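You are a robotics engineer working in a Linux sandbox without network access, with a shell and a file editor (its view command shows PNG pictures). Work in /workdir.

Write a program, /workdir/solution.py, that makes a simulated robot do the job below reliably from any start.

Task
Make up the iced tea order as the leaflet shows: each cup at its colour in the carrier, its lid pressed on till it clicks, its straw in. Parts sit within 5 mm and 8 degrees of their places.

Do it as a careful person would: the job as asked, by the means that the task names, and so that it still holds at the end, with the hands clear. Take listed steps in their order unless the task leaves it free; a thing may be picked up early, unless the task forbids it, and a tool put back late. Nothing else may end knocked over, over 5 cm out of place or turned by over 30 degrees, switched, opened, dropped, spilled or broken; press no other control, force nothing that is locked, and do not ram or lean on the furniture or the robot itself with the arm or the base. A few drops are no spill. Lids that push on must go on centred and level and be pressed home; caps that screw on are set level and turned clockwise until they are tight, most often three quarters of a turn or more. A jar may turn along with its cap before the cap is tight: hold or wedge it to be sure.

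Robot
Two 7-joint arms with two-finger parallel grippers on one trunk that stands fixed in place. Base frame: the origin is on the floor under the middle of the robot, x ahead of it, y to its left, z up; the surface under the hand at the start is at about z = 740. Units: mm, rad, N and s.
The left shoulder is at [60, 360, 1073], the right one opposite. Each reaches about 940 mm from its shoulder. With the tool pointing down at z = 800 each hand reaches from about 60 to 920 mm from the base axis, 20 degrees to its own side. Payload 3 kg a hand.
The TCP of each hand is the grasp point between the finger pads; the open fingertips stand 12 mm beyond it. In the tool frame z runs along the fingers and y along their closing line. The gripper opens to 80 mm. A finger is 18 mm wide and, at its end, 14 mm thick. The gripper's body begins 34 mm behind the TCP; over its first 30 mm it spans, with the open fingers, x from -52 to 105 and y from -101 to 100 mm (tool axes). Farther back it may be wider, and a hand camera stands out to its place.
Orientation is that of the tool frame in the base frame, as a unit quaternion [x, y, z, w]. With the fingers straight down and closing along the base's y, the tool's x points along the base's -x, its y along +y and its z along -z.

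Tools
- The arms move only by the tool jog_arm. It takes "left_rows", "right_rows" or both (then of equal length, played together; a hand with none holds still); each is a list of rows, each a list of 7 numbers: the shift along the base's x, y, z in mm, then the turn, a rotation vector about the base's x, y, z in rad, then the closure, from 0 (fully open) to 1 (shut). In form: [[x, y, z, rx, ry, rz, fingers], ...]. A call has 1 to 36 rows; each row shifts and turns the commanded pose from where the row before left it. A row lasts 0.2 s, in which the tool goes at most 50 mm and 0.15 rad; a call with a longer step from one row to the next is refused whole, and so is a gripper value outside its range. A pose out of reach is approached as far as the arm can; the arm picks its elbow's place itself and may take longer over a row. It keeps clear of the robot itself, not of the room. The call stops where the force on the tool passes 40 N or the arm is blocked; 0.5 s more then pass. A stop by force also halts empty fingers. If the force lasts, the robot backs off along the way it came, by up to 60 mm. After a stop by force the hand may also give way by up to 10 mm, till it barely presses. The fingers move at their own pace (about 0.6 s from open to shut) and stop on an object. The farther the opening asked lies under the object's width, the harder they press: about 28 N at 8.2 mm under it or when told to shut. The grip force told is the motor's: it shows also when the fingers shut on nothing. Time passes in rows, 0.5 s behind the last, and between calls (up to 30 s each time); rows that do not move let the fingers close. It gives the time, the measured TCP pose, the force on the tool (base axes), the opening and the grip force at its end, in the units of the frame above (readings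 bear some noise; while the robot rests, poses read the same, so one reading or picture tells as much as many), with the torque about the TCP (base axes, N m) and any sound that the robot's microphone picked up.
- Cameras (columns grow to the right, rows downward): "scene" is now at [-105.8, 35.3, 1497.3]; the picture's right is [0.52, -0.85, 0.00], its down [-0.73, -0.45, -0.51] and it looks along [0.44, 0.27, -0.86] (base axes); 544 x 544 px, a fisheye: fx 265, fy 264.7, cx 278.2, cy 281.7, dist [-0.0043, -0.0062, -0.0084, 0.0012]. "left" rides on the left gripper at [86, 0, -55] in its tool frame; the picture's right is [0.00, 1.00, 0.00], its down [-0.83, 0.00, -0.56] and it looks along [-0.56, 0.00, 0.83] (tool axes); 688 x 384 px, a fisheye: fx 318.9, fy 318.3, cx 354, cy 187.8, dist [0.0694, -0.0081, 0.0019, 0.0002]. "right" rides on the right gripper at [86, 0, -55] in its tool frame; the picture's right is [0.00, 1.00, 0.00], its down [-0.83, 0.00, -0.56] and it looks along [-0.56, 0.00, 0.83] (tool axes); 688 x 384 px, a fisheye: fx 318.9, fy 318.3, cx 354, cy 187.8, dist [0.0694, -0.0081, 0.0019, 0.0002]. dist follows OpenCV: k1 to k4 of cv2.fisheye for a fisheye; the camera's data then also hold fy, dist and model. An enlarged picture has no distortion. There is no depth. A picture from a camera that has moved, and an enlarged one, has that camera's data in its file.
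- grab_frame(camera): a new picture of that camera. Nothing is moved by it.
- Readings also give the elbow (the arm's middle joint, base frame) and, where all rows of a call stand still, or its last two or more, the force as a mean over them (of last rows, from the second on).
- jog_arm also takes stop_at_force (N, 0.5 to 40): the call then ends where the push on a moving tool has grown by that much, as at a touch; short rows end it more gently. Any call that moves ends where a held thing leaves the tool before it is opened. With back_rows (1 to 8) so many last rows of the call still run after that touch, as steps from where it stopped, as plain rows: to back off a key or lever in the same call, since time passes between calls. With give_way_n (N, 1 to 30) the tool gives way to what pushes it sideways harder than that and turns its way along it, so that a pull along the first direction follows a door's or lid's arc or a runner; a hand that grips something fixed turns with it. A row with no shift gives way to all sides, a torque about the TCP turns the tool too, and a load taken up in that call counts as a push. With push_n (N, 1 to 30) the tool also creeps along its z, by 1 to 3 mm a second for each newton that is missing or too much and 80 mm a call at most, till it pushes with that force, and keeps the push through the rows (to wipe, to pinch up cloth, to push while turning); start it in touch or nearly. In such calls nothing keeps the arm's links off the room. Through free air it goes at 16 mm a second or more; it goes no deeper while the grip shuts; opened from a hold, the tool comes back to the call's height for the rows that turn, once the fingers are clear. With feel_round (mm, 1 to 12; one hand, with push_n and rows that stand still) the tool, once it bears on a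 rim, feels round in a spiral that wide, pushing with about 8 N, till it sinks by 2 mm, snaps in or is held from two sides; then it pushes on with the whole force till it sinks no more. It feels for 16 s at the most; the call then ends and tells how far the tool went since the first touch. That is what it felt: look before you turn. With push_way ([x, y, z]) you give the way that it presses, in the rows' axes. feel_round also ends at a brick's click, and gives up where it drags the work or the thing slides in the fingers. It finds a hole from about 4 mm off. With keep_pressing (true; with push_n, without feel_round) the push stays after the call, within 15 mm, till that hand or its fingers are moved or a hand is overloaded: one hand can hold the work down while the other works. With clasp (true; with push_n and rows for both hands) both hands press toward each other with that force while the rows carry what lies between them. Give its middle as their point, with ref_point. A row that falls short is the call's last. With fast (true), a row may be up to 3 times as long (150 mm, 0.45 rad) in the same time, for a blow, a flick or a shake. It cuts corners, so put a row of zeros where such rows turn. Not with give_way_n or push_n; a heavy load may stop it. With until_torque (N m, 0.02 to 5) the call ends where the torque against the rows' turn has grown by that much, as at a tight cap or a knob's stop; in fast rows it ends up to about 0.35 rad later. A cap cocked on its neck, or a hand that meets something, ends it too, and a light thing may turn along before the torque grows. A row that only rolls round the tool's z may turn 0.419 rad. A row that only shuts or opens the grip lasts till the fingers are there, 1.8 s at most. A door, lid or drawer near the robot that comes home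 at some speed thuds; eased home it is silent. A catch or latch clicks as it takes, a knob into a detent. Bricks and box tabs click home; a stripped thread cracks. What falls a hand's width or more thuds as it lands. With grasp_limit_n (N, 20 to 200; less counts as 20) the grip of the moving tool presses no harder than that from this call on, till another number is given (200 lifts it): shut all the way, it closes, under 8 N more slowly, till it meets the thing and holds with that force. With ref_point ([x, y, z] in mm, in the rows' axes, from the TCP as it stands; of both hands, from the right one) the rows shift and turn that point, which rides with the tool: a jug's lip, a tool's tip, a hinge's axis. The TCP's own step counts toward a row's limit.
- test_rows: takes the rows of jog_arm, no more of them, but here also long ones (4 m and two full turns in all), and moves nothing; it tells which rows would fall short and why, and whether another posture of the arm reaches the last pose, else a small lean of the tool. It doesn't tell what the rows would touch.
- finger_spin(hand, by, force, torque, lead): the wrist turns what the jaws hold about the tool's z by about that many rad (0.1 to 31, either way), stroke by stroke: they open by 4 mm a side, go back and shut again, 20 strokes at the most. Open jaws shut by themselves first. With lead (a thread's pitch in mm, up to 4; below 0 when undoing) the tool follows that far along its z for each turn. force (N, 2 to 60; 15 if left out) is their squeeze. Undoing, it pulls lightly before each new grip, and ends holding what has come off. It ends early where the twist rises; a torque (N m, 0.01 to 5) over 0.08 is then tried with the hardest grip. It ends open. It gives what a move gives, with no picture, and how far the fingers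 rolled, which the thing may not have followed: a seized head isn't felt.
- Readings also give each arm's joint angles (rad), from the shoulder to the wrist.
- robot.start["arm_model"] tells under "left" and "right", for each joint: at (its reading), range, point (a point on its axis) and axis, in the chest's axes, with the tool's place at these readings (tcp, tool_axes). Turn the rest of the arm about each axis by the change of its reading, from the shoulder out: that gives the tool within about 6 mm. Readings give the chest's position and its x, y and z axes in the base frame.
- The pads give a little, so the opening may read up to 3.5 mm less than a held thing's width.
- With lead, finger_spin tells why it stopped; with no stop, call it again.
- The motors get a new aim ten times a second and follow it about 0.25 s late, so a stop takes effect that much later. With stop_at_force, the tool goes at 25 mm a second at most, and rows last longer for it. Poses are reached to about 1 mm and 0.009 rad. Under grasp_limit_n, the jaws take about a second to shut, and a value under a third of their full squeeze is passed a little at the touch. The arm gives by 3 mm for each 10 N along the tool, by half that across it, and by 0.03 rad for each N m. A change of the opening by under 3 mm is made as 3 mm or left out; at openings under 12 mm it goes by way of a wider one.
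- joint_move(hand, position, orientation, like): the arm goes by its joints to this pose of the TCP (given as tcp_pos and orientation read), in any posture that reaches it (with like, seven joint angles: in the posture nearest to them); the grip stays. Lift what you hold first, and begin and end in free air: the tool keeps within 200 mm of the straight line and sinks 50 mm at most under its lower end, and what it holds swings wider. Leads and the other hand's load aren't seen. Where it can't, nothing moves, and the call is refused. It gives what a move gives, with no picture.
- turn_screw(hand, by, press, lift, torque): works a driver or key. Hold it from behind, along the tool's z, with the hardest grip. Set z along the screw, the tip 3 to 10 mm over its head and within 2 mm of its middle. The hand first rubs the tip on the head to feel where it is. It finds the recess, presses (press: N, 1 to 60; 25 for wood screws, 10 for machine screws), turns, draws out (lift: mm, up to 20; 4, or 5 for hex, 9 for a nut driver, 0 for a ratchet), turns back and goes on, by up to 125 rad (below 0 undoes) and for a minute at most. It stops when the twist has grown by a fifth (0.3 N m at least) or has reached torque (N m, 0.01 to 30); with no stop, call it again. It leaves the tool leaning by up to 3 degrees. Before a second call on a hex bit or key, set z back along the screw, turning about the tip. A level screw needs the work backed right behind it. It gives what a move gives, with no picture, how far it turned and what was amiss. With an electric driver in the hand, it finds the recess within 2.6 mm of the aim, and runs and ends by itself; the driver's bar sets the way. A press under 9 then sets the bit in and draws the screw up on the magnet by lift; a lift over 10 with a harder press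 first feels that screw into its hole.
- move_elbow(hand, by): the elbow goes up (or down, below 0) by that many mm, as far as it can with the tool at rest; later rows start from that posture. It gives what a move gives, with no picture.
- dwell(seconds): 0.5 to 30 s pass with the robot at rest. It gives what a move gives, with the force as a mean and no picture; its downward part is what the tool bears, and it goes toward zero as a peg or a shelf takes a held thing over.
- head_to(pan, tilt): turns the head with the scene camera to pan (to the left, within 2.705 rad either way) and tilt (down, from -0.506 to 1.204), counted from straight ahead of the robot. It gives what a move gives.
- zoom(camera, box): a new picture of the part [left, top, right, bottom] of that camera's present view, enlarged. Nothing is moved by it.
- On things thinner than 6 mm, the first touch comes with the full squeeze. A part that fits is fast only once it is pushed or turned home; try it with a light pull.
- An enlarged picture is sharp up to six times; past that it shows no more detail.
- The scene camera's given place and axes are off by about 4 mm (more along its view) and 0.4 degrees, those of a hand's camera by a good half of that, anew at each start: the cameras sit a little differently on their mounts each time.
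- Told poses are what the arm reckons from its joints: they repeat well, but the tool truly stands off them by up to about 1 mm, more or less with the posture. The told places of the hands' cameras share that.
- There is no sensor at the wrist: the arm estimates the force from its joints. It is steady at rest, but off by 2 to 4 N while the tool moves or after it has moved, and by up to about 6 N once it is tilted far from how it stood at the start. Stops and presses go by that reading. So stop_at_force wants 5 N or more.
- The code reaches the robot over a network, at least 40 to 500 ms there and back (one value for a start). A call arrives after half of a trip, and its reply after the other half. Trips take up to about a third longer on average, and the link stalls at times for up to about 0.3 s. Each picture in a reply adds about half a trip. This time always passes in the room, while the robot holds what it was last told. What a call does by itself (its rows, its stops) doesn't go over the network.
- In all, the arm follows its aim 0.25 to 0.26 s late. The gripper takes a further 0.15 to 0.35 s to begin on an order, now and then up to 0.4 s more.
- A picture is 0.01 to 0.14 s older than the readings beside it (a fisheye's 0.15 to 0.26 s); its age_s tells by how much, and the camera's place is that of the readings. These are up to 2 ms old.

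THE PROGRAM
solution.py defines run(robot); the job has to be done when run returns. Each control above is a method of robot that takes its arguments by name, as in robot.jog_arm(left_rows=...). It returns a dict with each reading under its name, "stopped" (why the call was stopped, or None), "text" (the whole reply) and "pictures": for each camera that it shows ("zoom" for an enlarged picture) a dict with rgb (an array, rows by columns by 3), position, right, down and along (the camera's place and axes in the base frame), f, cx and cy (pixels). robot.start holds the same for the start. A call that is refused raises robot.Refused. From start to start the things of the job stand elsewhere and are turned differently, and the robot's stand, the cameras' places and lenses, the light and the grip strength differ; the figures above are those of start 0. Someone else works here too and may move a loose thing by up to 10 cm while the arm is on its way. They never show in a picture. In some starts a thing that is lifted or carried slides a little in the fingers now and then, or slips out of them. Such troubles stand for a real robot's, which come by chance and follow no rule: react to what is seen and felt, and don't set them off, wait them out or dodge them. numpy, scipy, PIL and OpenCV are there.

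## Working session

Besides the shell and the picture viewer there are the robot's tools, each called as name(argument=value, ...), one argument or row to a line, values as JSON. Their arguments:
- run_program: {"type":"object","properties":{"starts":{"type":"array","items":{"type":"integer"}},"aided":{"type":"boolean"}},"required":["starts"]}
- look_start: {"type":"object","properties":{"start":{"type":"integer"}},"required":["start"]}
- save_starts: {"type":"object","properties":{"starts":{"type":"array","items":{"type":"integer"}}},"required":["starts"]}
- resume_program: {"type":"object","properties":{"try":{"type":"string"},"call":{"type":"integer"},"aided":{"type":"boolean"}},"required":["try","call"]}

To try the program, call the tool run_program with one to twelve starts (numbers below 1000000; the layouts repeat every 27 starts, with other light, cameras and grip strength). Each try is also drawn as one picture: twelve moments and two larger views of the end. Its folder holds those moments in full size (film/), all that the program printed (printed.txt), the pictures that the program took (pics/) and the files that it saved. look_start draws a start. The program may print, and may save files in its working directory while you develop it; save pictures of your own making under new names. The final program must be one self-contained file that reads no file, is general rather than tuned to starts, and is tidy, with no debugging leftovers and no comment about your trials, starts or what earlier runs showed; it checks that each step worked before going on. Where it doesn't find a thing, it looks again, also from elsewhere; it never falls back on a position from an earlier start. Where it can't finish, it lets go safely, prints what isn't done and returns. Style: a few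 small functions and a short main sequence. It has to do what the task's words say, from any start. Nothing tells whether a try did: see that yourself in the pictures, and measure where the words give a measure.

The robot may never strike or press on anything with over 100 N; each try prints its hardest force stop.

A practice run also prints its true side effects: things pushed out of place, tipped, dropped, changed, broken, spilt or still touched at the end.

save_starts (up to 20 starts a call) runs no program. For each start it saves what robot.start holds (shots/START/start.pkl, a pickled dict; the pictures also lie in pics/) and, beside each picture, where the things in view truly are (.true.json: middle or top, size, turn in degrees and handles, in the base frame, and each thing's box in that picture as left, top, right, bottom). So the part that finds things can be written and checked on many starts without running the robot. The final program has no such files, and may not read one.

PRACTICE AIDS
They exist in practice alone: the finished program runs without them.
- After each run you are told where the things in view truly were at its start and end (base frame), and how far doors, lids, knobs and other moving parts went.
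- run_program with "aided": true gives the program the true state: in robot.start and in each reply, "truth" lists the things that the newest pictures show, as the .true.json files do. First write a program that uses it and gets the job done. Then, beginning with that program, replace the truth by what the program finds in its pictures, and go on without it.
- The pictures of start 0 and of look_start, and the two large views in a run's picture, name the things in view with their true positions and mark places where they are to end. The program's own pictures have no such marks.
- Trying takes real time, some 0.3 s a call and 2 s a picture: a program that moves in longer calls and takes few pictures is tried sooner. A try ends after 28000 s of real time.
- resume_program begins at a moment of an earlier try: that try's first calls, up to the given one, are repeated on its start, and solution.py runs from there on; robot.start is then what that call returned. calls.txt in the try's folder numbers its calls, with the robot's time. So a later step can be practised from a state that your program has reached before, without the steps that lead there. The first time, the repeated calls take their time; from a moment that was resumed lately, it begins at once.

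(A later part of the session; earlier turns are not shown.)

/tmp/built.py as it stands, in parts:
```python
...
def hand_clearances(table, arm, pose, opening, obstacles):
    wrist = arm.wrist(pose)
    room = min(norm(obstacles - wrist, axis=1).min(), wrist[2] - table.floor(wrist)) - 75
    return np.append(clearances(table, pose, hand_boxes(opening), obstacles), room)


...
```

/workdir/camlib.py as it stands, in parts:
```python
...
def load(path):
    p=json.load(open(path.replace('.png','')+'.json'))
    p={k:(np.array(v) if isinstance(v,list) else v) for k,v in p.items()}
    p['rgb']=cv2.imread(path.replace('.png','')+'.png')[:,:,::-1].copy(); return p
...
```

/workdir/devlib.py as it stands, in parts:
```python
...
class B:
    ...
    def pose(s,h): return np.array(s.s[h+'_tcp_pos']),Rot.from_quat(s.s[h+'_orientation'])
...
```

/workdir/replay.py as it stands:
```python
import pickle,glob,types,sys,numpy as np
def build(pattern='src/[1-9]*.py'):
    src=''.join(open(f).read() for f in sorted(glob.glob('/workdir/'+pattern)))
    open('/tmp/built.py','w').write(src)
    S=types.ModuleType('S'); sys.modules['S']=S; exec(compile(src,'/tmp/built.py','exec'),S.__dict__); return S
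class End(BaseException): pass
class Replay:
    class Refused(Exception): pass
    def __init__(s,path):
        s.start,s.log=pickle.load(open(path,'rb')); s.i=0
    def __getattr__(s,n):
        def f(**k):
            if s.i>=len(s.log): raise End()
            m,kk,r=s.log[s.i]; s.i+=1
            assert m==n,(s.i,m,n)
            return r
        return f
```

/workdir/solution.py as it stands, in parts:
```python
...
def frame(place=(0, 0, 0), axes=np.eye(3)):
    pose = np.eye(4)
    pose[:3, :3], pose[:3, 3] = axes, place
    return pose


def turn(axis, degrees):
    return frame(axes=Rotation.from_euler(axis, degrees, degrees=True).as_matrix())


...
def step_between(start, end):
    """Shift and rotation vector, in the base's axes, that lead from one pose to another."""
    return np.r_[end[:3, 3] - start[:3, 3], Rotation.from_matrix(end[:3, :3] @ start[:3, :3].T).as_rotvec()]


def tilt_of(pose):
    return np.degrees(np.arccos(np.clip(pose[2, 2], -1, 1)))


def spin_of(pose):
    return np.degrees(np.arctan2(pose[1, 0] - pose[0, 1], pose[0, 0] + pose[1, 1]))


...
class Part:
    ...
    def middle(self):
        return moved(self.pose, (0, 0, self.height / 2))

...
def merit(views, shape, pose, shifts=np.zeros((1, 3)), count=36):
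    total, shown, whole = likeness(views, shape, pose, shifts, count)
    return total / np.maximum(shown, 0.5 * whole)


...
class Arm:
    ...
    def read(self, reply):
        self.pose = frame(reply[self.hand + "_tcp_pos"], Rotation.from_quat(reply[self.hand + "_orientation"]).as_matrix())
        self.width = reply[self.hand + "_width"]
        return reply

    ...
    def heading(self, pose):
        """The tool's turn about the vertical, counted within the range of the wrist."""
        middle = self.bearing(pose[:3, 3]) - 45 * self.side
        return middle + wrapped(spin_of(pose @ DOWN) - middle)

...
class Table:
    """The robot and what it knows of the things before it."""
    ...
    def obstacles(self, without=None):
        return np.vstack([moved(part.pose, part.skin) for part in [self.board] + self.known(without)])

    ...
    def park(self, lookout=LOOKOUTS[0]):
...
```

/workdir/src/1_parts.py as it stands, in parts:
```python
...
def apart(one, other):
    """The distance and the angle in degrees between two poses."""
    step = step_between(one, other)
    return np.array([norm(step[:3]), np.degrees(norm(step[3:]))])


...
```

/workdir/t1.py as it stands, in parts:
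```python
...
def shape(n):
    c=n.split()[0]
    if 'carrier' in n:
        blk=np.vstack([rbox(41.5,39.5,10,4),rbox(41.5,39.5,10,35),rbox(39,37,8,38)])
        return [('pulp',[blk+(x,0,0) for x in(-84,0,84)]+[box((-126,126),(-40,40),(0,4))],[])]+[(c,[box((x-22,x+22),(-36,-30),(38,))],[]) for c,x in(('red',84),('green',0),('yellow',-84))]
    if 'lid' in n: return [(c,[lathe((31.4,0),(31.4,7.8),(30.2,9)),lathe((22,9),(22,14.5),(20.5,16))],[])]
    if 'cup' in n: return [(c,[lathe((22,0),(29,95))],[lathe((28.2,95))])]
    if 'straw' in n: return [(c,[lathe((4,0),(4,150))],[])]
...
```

```bash
cd /workdir && df -h /workdir | tail -1; cat > dev_wrap.py <<'EOF'


import pickle,time,traceback
_run=run
TRACE=[]
def say(*a): TRACE.append(' '.join(str(x) for x in a))
def desc(p): return None if p.pose is None else f"{p.middle().round(1).tolist()} t{tilt_of(p.pose):.1f} s{spin_of(p.pose):.0f}"
TRUTH={}
def truth_of(p):
    n={'carrier':'pulp cup carrier','block':'wooden straw block','board':'grey prep board','cup':f'{p.colour} tea cup','lid':f'{p.colour} cup lid','straw':f'{p.colour} straw'}[p.kind]
    t=TRUTH.get(n)
    if not t or p.pose is None: return ''
    return f"| err {(p.middle()-t['centre']).round(1).tolist()} T t{t['tilt']} y{t['yaw']}"
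def hook():
    global fit,plan,lower,confirm,aim
    _fit=fit; last=[0]
    def fit(*a,**k):
        r=_fit(*a,**k); last[0]=r[1]; return r
    _m=Table.measure
    def m(s,p,v,*a,**k):
        r=_m(s,p,v,*a,**k); say('  measure',p.name,len(v),f'{last[0]:.2f}','' if r else 'FAIL',desc(p),truth_of(p)); return r
    Table.measure=m
    _a=Table.align
    def al(s,v,p):
        e=v.eye.copy(); r=_a(s,v,p); say('  align',p.name,f'{last[0]:.2f}','' if r else 'FAIL',(v.eye-e).round(1)); return r
    Table.align=al
    _t=Table.track
    def tr(s,p):
        b=p.pose; t0=time.process_time(); _t(s,p)
        if p.pose is not b or b is None: say('  found',p.name,desc(p),None if p.pose is None else merit(s.views,p.shape,p.pose).round(2),truth_of(p),f'cpu {time.process_time()-t0:.1f}')
    Table.track=tr
    _p=plan
    def plan(t,p,h,*a):
        t0=time.process_time(); arm,g,s=r=_p(t,p,h,*a)
        A,B=g.part@g.tool,s.base.pose@s.pose@g.tool
        say('PLAN',p.name,arm.hand,'held' if arm.load else f'take h{arm.heading(A):.0f} l{180-tilt_of(A):.0f}',f'set h{arm.heading(B):.0f} l{180-tilt_of(B):.0f}',s.base.name,s.pose[:3,3].round(),f'spin {spin_of(s.pose):.0f} cpu {time.process_time()-t0:.1f}'); return r
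    plan=plan
    _l=lower
    def lower(*a):
        r=_l(*a); say('  lower',r); return r
    _c=confirm
    def confirm(t,a,p):
        r=_c(t,a,p); say('CONFIRM',p.name,p.placed,desc(p),truth_of(p)); return r
    _aim=aim
    def aim(t,a,p,s):
        b=p.pose; r=_aim(t,a,p,s); say('  aim',desc(p),truth_of(p),'change',apart(b,p.pose).round(1)); return r
    _f=Arm.feel
    def feel(s,pose,*a):
        r=_f(s,pose,*a); say('  feel',round(r,1),step_between(pose,s.pose)[:3].round(1)); return r
    Arm.feel=feel
def run(robot,live=True):
    global print
    import builtins
    def print(*a): say('PRINT',*a); builtins.print(*a)
    log=[]
    def slim(r): return {**r,'pictures':{k:{**v,'rgb':np.shape(v['rgb'])} for k,v in r.get('pictures',{}).items()}}
    class Rec:
        start=robot.start; Refused=robot.Refused
        def __getattr__(s,n):
            def f(**k):
                try: r=getattr(robot,n)(**k)
                except robot.Refused as e:
                    log.append((n,k,str(e))); say(f'#{len(log)} {n} REFUSED',e); raise
                log.append((n,k,slim(r)))
                for t in r.get('truth') or []: TRUTH[t['name']]=t
                if n=='zoom': say(f'#{len(log)} zoom',k['camera'],k['box'])
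                if n=='test_rows' and 'short' in r['text']: say(f'#{len(log)}',r['text'][:200])
                if n=='jog_arm':
                    h='left' if 'left_rows' in k else 'right'
                    extra=[l[:170] for l in r['text'].split('\n') if not l.startswith(('left','right','chest','head ','t:'))]
                    if r['stopped'] or 'heard' in r['text'] or len(k)>1: say(f'#{len(log)} t{r["t"]}',h,{a:b for a,b in k.items() if 'rows' not in a and a!='push_way'},r[h+'_tcp_pos'],'F',r[h+'_contact_force'],'w',r[h+'_width'],extra)
                return r
            return f
    hook()
    for t in robot.start.get('truth') or []: TRUTH[t['name']]=t
    try: _run(Rec())
    except Exception: print(traceback.format_exc())
    finally:
        if live:
            print('calls',len(log),'cpu',round(time.process_time()))
            pickle.dump((slim(robot.start),log),open('log.pkl','wb')); open('trace.txt','w').write('\n'.join(TRACE)+'\n')
EOF
cat > mk.sh <<'EOF'
#!/bin/bash
cd /workdir; cat src/[1-6]*.py > solution.py
for f in "$@"; do cat $f >> solution.py; done
python3 -c "import ast;ast.parse(open('/workdir/solution.py').read())"; wc -l solution.py
EOF
chmod +x mk.sh
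cat > t6.py <<'EOF'
# kinematic dry run: truth poses, fake robot, no vision
from replay import *
import json,time,itertools
from scipy.spatial.transform import Rotation as Rot
S=build()
class Fake:
    class Refused(Exception): pass
    def __init__(s,n):
        s.start=pickle.load(open(f'shots/{n}/start.pkl','rb')); s.s={k:v for k,v in s.start.items()}; s.s['stopped']=None; s.hold={'left':0,'right':0}
    def jog_arm(s,**k):
        for h in ('left','right'):
            for r in k.get(h+'_rows',[]):
                assert np.linalg.norm(r[:3])<=50 and np.linalg.norm(r[3:6])<=.15 and 0<=r[6]<=1
                s.s[h+'_tcp_pos']=np.add(s.s[h+'_tcp_pos'],r[:3]); s.s[h+'_orientation']=(Rot.from_rotvec(r[3:6])*Rot.from_quat(s.s[h+'_orientation'])).as_quat()
                s.s[h+'_width']=80*(1-r[6]) or s.w
        s.s['text']='heard: snap' if 'push_n' in k else ''
        return dict(s.s)
    def test_rows(s,**k): return {'text':'ok'}
def truth(n):
    th={}
    for c in ['scene','left','right']:
        for t in json.load(open(f'shots/{n}/pics/000_{c}.true.json'))['things']: th[t['name']]=t
    return th
def name(p): return {'carrier':'pulp cup carrier','block':'wooden straw block','board':'grey prep board','cup':f'{p.colour} tea cup','lid':f'{p.colour} cup lid','straw':f'{p.colour} straw'}[p.kind]
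def survey(t):
    if t.board.pose is None:
        for p in [t.board,t.block]+t.parts:
            x=TH[name(p)]; tilt=x['tilt'] if x['tilt']>60 else 0
            p.pose=S.frame(x['centre'])@S.turn('z',x['yaw'])@S.turn('y',tilt)@S.frame((0,0,-p.height/2))
            if 0<x['tilt']<60: p.pose[2,3]=752
    for a in t.arms: t.park(a)
S.Table.survey=survey; S.Table.inspect=lambda *a:[1]; S.Table.measure=lambda *a:True; S.with_label=lambda v,p:p.pose; S.Table.agrees=lambda *a:True
_p=S.plan
def plan(t,p,h,*a):
    t0=time.process_time(); arm,g,s=r=_p(t,p,h,*a); R.w=g.width
    A,B=g.part@g.tool,s.base.pose@s.pose@g.tool
    if not arm.load:
        ob=t.obstacles(p); c=[S.hand_clearances(t,arm,P,o,ob) for P,o in((A,g.opening),(B,g.width+12))]
        print(' ',p.name.ljust(13),arm.hand.ljust(5),f'take h{arm.heading(A):.0f} l{180-S.tilt_of(A):.0f} c{c[0][:6].min():.0f}/{c[0][6:].min():.0f}',f'set h{arm.heading(B):.0f} l{180-S.tilt_of(B):.0f} c{c[1][:6].min():.0f}/{c[1][6:].min():.0f}',*([s.base.name,s.pose[:3,3].round(),f'spin {S.spin_of(s.pose):.0f}'] if s.base is t.board or (p.kind=='cup' and s.cost) else []),f'cpu {time.process_time()-t0:.1f}')
    return r
S.plan=plan
for n in map(int,sys.argv[1:]):
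    print('==',n); TH=truth(n); R=Fake(n); S.run(R)
EOF
python3 t6.py 0 7
```

```text
/dev/vda        252G  1.7G   80G   3% /
== 0
  carrier       left  take h49 l0 c35/68 set h0 l0 c23/68 board [-40. -55.  12.] spin 0 cpu 3.2
  red cup       left  take h92 l46 c15/19 set h-90 l40 c34/11 cpu 0.4
green cup: no arm can bring it to its place
green cup: no arm can bring it to its place
green cup: no arm can bring it to its place
  yellow cup    left  take h-0 l0 c72/43 set h0 l0 c38/42 cpu 0.7
green cup: no arm can bring it to its place
green cup: no arm can bring it to its place
green cup: no arm can bring it to its place
green cup: no arm can bring it to its place
green cup: no arm can bring it to its place
green cup: no arm can bring it to its place
  red lid       left  take h-33 l5 c10/22 set h-45 l5 c4/40 cpu 1.2
  yellow lid    right take h54 l30 c10/18 set h45 l30 c5/37 cpu 0.4
  red straw     left  take h-30 l0 c12/24 set h-30 l0 c28/67 cpu 1.0
  yellow straw  left  take h-30 l6 c14/26 set h-15 l6 c27/66 cpu 0.9
Not done: green cup, green lid, green straw
== 7
  red cup       left  take h-14 l0 c41/22 set h-14 l0 c38/73 cpu 0.8
  green cup     left  take h66 l0 c72/66 set h-59 l0 c33/30 cpu 0.8
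  yellow cup    left  take h-46 l0 c37/40 set h46 l0 c20/24 cpu 0.7
  red lid       right take h45 l0 c10/33 set h31 l0 c4/49 cpu 1.4
  green lid     right take h3 l10 c10/21 set h46 l10 c5/38 cpu 0.7
  yellow lid    right take h3 l15 c10/37 set h46 l15 c5/35 cpu 0.5
  red straw     left  take h-29 l0 c11/24 set h-29 l0 c28/60 cpu 0.9
  green straw   left  take h-44 l12 c17/18 set h-29 l12 c26/37 cpu 1.0
  yellow straw  left  take h-14 l6 c92/26 set h-14 l6 c27/27 cpu 1.0
The order is made up.
```

```bash
cd /workdir && ./mk.sh dev_wrap.py
```

```text
1065 solution.py
```

run_program(
  starts=[21],
  aided=true,
)

```text
start 21: the program ran to its end; ended at 705 s after 443 calls; force stops 0; side effects: none; picture: runs/012_start21/film.png
truly, at the start (base frame, mm): pulp cup carrier middle [517.0, 67.0, 771.0], turned 164.0 degrees; yellow tea cup middle [713.0, 211.0, 800.0], turned 67.0 degrees; yellow straw middle [725.0, 61.0, 832.0], turned -89.0 degrees; green tea cup middle [659.0, 337.0, 800.0], turned -95.0 degrees; green straw middle [726.0, 11.0, 832.0], turned -89.0 degrees; red tea cup middle [573.0, 275.0, 800.0], turned 159.0 degrees; red straw middle [724.0, 111.0, 832.0], turned -89.0 degrees; yellow cup lid middle [709.0, -262.0, 760.0], turned -95.0 degrees; green cup lid middle [758.0, -117.0, 760.0], turned 93.0 degrees; red cup lid middle [521.0, -190.0, 759.0], turned 107.0 degrees; grey prep board middle [650.0, 59.0, 746.0], turned -89.0 degrees; wooden straw block middle [725.0, 61.0, 768.0], turned -89.0 degrees; cucumber round middle [789.0, -210.0, 1466.0], turned -86.0 degrees; cucumber round middle [789.0, -300.0, 1466.0], turned -89.0 degrees
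truly, at the end (base frame, mm): pulp cup carrier middle [594.0, 56.0, 771.0], turned -88.0 degrees; yellow tea cup middle [592.0, 141.0, 804.0], turned -89.0 degrees; yellow straw middle [689.0, -61.0, 775.0], turned -7.0 degrees; green tea cup middle [594.0, 57.0, 804.0], turned -87.0 degrees; green straw middle [593.0, 57.0, 835.0], turned -67.0 degrees; red tea cup middle [596.0, -29.0, 804.0], turned -88.0 degrees; red straw middle [723.0, 111.0, 832.0], turned -89.0 degrees; yellow cup lid middle [592.0, 141.0, 853.0], turned -55.0 degrees; green cup lid middle [594.0, 57.0, 853.0], turned 118.0 degrees; red cup lid middle [521.0, -190.0, 759.0], turned 107.0 degrees
red cup: it slipped out of the fingers
yellow cup: it lies otherwise than it seemed
yellow cup: it lies otherwise than it seemed
yellow cup: it lies otherwise than it seemed
red lid: no arm can bring it to its place
red lid: no arm can bring it to its place
red lid: no arm can bring it to its place
green lid: the fingers did not close on it
yellow lid: it lies otherwise than it seemed
red lid: no arm can bring it to its place
red lid: no arm can bring it to its place
red lid: no arm can bring it to its place
red lid: no arm can bring it to its place
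red lid: no arm can bring it to its place
red lid: no arm can bring it to its place
yellow straw: it does not go into its place
yellow straw: no arm can bring it to its place
yellow straw: no arm can bring it to its place
yellow straw: no arm can bring it to its place
yellow straw: no arm can bring it to its place
yellow straw: no arm can bring it to its place
yellow straw: no arm can bring it to its place
yellow straw: no arm can bring it to its place
yellow straw: no arm can bring it to its place
Not done: red lid, red straw, yellow straw
calls 443 cpu 135
```

```bash
cd /workdir; head -150 runs/012_start21/trace.txt | cut -c1-190
```

```text
#6 zoom scene [126, 134, 430, 437]
#8 zoom left [182, 106, 525, 384]
#10 zoom right [182, 106, 525, 384]
#11 zoom left [105, 0, 602, 384]
#12 zoom right [105, 0, 602, 384]
#13 zoom scene [137, 153, 406, 423]
#14 zoom scene [135, 153, 405, 424]
  found block [735.0, 64.3, 760.0] t0.0 s93 [0.58] | err [10.0, 3.3, -8.0] T t0 y-89.0 cpu 1.0
  found carrier [517.0, 66.2, 769.3] t5.4 s164 [0.7] | err [-0.0, -0.8, -1.7] T t5 y164.0 cpu 8.7
  found red cup [572.5, 275.7, 797.5] t0.0 s159 [0.78] | err [-0.5, 0.7, -2.5] T t0 y159.0 cpu 1.9
  found green cup [658.6, 337.9, 798.9] t0.0 s-97 [0.8] | err [-0.4, 0.9, -1.1] T t0 y-95.0 cpu 1.7
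  found yellow cup [712.7, 211.5, 800.7] t0.0 s64 [0.91] | err [-0.3, 0.5, 0.7] T t0 y67.0 cpu 2.0
  found red lid [525.2, -189.8, 748.7] t160.9 s24 [0.8] | err [4.2, 0.2, -10.3] T t21 y107.0 cpu 1.0
  found green lid [759.9, -116.8, 760.9] t0.0 s104 [0.98] | err [1.9, 0.2, 0.9] T t0 y93.0 cpu 0.9
  found yellow lid [711.8, -261.9, 760.0] t0.0 s-0 [0.97] | err [2.8, 0.1, -0.0] T t0 y-95.0 cpu 1.0
  found red straw [722.7, 112.5, 834.5] t0.9 s7 [0.88] | err [-1.3, 1.5, 2.5] T t0 y-89.0 cpu 0.8
  found green straw [726.3, 12.1, 827.6] t0.5 s-3 [0.82] | err [0.3, 1.1, -4.4] T t0 y-89.0 cpu 0.7
  found yellow straw [724.5, 62.2, 833.0] t0.8 s5 [0.85] | err [-0.5, 1.2, 1.0] T t0 y-89.0 cpu 1.0
PLAN carrier left take h-106 l5 set h2 l0 board [  0. -55.  12.] spin 0 cpu 5.6
#17 zoom left [74, 0, 590, 384]
  measure carrier 1 0.96  [517.4, 67.0, 771.5] t5.3 s164 | err [0.4, -0.0, 0.5] T t5 y164.0
#19 zoom right [272, 112, 439, 279]
  align carrier 0.78  [-0.1  0.5  0.5]
  measure carrier 2 0.91  [517.3, 67.0, 771.5] t5.4 s164 | err [0.3, 0.0, 0.5] T t5 y164.0
#21 t53.1 left {'stop_at_force': 6} [555.7, 56.1, 790.7] F [-0.8, -0.2, 0.7] w 55.0 []
  feel 1.0 [-0.3  0.7 -0.5]
#22 t54.9 left {'grasp_limit_n': 22} [555.7, 56.0, 790.8] F [-0.9, -0.2, 0.7] w 36.5 []
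PLAN carrier left held set h2 l0 board [  0. -55.  12.] spin 0 cpu 0.2
#25 zoom left [78, 0, 629, 384]
  measure carrier 1 0.89  [592.4, 55.5, 790.7] t0.0 s-88 | err [0.4, 0.5, 0.7] T t0 y-88.0
#27 zoom right [278, 133, 412, 267]
  align carrier 0.84  [-0.3 -1.8  1.5]
  measure carrier 2 0.91  [592.3, 55.5, 790.8] t0.0 s-88 | err [0.3, 0.5, 0.8] T t0 y-88.0
  aim [592.3, 55.5, 790.8] t0.0 s-88 | err [0.3, 0.5, 0.8] T t0 y-88.0 change [1.  0.5]
#29 t65.9 left {'stop_at_force': 6} [592.6, 98.3, 787.5] F [-0.8, -0.7, 4.3] w 36.5 []
  feel 1.8 [ 0.8 -0.6  1.5]
  lower True
#30 t67.5 left {'grasp_limit_n': 22} [591.8, 98.4, 785.3] F [-0.2, -0.3, 1.9] w 48.5 []
#32 zoom left [74, 0, 592, 384]
  measure carrier 1 0.97  [593.3, 56.0, 771.8] t0.0 s-88 | err [-0.7, 0.0, 0.8] T t0 y-88.0
#34 zoom right [278, 125, 412, 259]
  align carrier 0.90  [-0.9 -0.9  1.1]
CONFIRM carrier True [593.3, 56.0, 771.8] t0.0 s-88 | err [-0.7, 0.0, 0.8] T t0 y-88.0
#38 zoom left [105, 0, 602, 384]
#39 zoom right [105, 0, 602, 384]
#40 zoom scene [135, 153, 405, 424]
PLAN red cup left take h-96 l0 set h17 l0 carrier [84.  0.  4.] spin 0 cpu 1.4
#43 zoom left [241, 45, 498, 302]
  measure red cup 1 0.80  [573.1, 274.4, 798.8] t0.0 s157 | err [0.1, -0.6, -1.2] T t0 y159.0
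#45 zoom right [293, 203, 417, 322]
  align red cup 0.62  [-0.5 -5.3  1.6]
  measure red cup 2 0.74  [573.1, 274.4, 798.8] t0.0 s157 | err [0.1, -0.6, -1.2] T t0 y159.0
#47 t95.8 left {'stop_at_force': 6} [572.8, 274.5, 835.8] F [-0.7, -1.0, 1.2] w 76.0 []
  feel 0.6 [-0.3  0.1  0.5]
#48 t97.8 left {'grasp_limit_n': 22} [572.8, 274.5, 835.8] F [-0.3, -0.7, 1.2] w 56.2 []
PLAN red cup left held set h17 l0 carrier [84.  0.  4.] spin 0 cpu 0.1
#50 t99.9 left {} [575.0, 244.8, 896.0] F [0.2, 1.3, 0.1] w 39.8 ['stopped in row 5 (left hand): the held thing left the tool; the commanded pose is now the measured one']
PRINT red cup: it slipped out of the fingers
#51 t101.4 left {'grasp_limit_n': 22} [575.1, 244.7, 896.0] F [0.5, 0.4, 1.0] w 51.2 []
#56 zoom left [105, 0, 602, 384]
#57 zoom right [105, 0, 602, 384]
#58 zoom scene [135, 153, 405, 424]
  found red cup [579.3, 273.0, 798.0] t0.0 s162 [0.78] | err [-1.7, 1.0, -2.0] T t0 y162.0 cpu 2.2
PLAN red cup left take h-93 l0 set h17 l0 carrier [84.  0.  4.] spin 0 cpu 1.3
#61 zoom left [238, 44, 497, 302]
  measure red cup 1 0.80  [580.6, 271.9, 798.6] t0.0 s160 | err [-0.4, -0.1, -1.4] T t0 y162.0
#63 zoom right [294, 206, 417, 324]
  align red cup 0.65  [ 0.2 -4.5  1.2]
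  measure red cup 2 0.73  [580.6, 271.9, 798.6] t0.0 s167 | err [-0.4, -0.1, -1.4] T t0 y162.0
#65 t129.6 left {'stop_at_force': 6} [581.5, 271.7, 834.5] F [-0.2, -0.5, 1.3] w 76.0 []
  feel 1.1 [ 0.9 -0.2 -0.6]
#66 t131.4 left {'grasp_limit_n': 22} [581.4, 271.6, 834.5] F [-0.3, -0.4, 1.2] w 56.8 []
PLAN red cup left held set h17 l0 carrier [84.  0.  4.] spin 0 cpu 0.1
#69 zoom left [148, 0, 631, 384]
  measure carrier 1 0.97  [593.5, 56.2, 770.8] t0.0 s-88 | err [-0.5, 0.2, -0.2] T t0 y-88.0
#71 zoom right [283, 123, 428, 267]
  align carrier 0.92  [-0.9 -2.7  1.9]
  measure red cup 2 0.56 FAIL [595.2, -28.3, 854.3] t0.4 s-89 | err [1.2, 0.7, -1.7] T t0 y-94.0
  measure red cup 2 0.55 FAIL [594.0, -28.6, 854.3] t2.3 s-88 | err [-0.0, 0.4, -1.7] T t0 y-94.0
  aim [595.2, -28.3, 854.3] t0.4 s-94 | err [1.2, 0.7, -1.7] T t0 y-94.0 change [0.  5.6]
#74 t145.5 left {'stop_at_force': 6} [596.4, -27.5, 838.4] F [-0.5, -0.4, 0.1] w 56.8 []
  feel 0.6 [ 0.1 -0.6  0.2]
  lower True
#75 t147.1 left {'grasp_limit_n': 22} [596.4, -27.5, 838.4] F [-0.4, -0.4, 1.0] w 68.8 []
#77 zoom left [234, 0, 629, 373]
  measure carrier 1 0.99  [593.2, 55.8, 770.9] t0.0 s-88 | err [-0.8, -0.2, -0.1] T t0 y-88.0
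#79 zoom right [288, 123, 423, 257]
  align carrier 0.85  [-1.  -1.9  1.2]
  measure red cup 2 0.77  [594.1, -30.0, 803.7] t2.4 s-84 | err [-0.9, -1.0, -0.3] T t0 y-88.0
CONFIRM red cup True [594.1, -30.0, 803.7] t2.4 s-87 | err [-0.9, -1.0, -0.3] T t0 y-88.0
#83 zoom left [105, 0, 602, 384]
#84 zoom right [105, 0, 602, 384]
#85 zoom scene [135, 153, 405, 424]
PLAN green cup left take h-52 l0 set h-43 l0 carrier [0. 0. 4.] spin 0 cpu 0.7
#88 zoom left [212, 28, 495, 311]
  measure green cup 1 0.98  [658.3, 336.6, 798.1] t0.0 s-97 | err [-0.7, -0.4, -1.9] T t0 y-95.0
#90 zoom right [290, 219, 413, 335]
  align green cup 0.69  [ 1.4 -1.  -1.9]
  measure green cup 2 0.86  [658.3, 336.7, 798.1] t0.0 s-95 | err [-0.7, -0.3, -1.9] T t0 y-95.0
#93 t175.3 left {'stop_at_force': 6} [658.0, 337.0, 834.2] F [-0.7, -0.7, 0.4] w 75.8 []
  feel 0.6 [-0.3  0.3 -0.4]
#94 t177.1 left {'grasp_limit_n': 22} [657.9, 337.1, 834.1] F [-0.8, -0.8, 0.2] w 57.0 []
PLAN green cup left held set h-43 l0 carrier [0. 0. 4.] spin 0 cpu 0.1
#97 zoom left [104, 0, 633, 384]
  measure carrier 1 0.94  [592.5, 55.7, 770.8] t0.0 s-88 | err [-1.5, -0.3, -0.2] T t0 y-88.0
#99 zoom right [264, 122, 429, 286]
  align carrier 0.82  [-1.9 -3.1  1.9]
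  measure green cup 2 0.48 FAIL [593.6, 55.8, 853.2] t0.0 s-88 | err [-0.4, -0.2, -1.8] T t0 y-88.0
  measure green cup 2 0.48 FAIL [593.6, 55.8, 853.2] t0.0 s-88 | err [-0.4, -0.2, -1.8] T t0 y-88.0
  aim [593.6, 55.8, 853.2] t0.0 s-89 | err [-0.4, -0.2, -1.8] T t0 y-88.0 change [0.  0.9]
#101 t189.2 left {'stop_at_force': 6} [592.1, 56.3, 838.4] F [-0.5, -0.6, 1.2] w 57.0 ["stopped in row 13 (left hand): the force on the tool changed by as much as was asked; the commanded po
  feel 0.2 [0.1 0.2 0. ]
  lower True
#102 t190.8 left {'grasp_limit_n': 22} [592.1, 56.3, 838.4] F [-0.8, -0.1, 1.7] w 69.0 []
#104 zoom left [174, 0, 589, 311]
  measure carrier 1 0.95  [592.7, 55.5, 771.0] t0.0 s-88 | err [-1.3, -0.5, -0.0] T t0 y-88.0
#106 zoom right [277, 121, 416, 260]
  align carrier 0.82  [-1.6 -2.7  1.5]
  measure green cup 2 0.69  [591.7, 56.4, 803.7] t0.0 s-102 | err [-1.3, 0.4, -0.3] T t0 y-87.0
CONFIRM green cup True [591.7, 56.4, 803.7] t0.0 s-86 | err [-1.3, 0.4, -0.3] T t0 y-87.0
#110 zoom left [105, 0, 602, 384]
#111 zoom right [105, 0, 602, 384]
#112 zoom scene [135, 153, 405, 424]
PLAN yellow cup left take h64 l0 set h-88 l0 carrier [-84.   0.   4.] spin 0 cpu 1.0
#115 zoom left [226, 47, 477, 298]
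  measure yellow cup 1 0.98  [712.3, 210.2, 798.1] t0.0 s55 | err [-0.7, -0.8, -1.9] T t0 y67.0
#117 zoom right [291, 202, 415, 321]
  align yellow cup 0.61  [ 0.7 -0.2 -2.9]
  measure yellow cup 2 0.82  [712.3, 210.2, 798.1] t0.0 s51 | err [-0.7, -0.8, -1.9] T t0 y67.0
PRINT yellow cup: it lies otherwise than it seemed
#121 zoom left [105, 0, 602, 384]
#122 zoom right [105, 0, 602, 384]
#123 zoom scene [135, 153, 405, 424]
PLAN yellow cup left take h50 l0 set h-90 l0 carrier [-84.   0.   4.] spin 0 cpu 0.9
#126 zoom left [228, 51, 477, 299]
  measure yellow cup 1 1.00  [712.5, 210.5, 798.1] t0.0 s43 | err [-0.5, -0.5, -1.9] T t0 y67.0
#128 zoom right [292, 200, 416, 320]
  align yellow cup 0.61  [ 1.2  0.6 -3.1]
  measure yellow cup 2 0.83  [712.5, 210.5, 798.1] t0.0 s43 | err [-0.5, -0.5, -1.9] T t0 y67.0
PRINT yellow cup: it lies otherwise than it seemed
#132 zoom left [105, 0, 602, 384]
#133 zoom right [105, 0, 602, 384]
#134 zoom scene [135, 153, 405, 424]
PLAN yellow cup left take h50 l0 set h-81 l0 carrier [-84.   0.   4.] spin 0 cpu 0.9
#137 zoom left [245, 50, 492, 297]
  measure yellow cup 1 1.00  [712.3, 210.2, 797.9] t0.0 s39 | err [-0.7, -0.8, -2.1] T t0 y67.0
#139 zoom right [293, 200, 416, 319]
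  align yellow cup 0.60  [ 1.5  0.6 -3.5]
  measure yellow cup 2 0.83  [712.3, 210.2, 797.9] t0.0 s32 | err [-0.7, -0.8, -2.1] T t0 y67.0
PRINT yellow cup: it lies otherwise than it seemed
```

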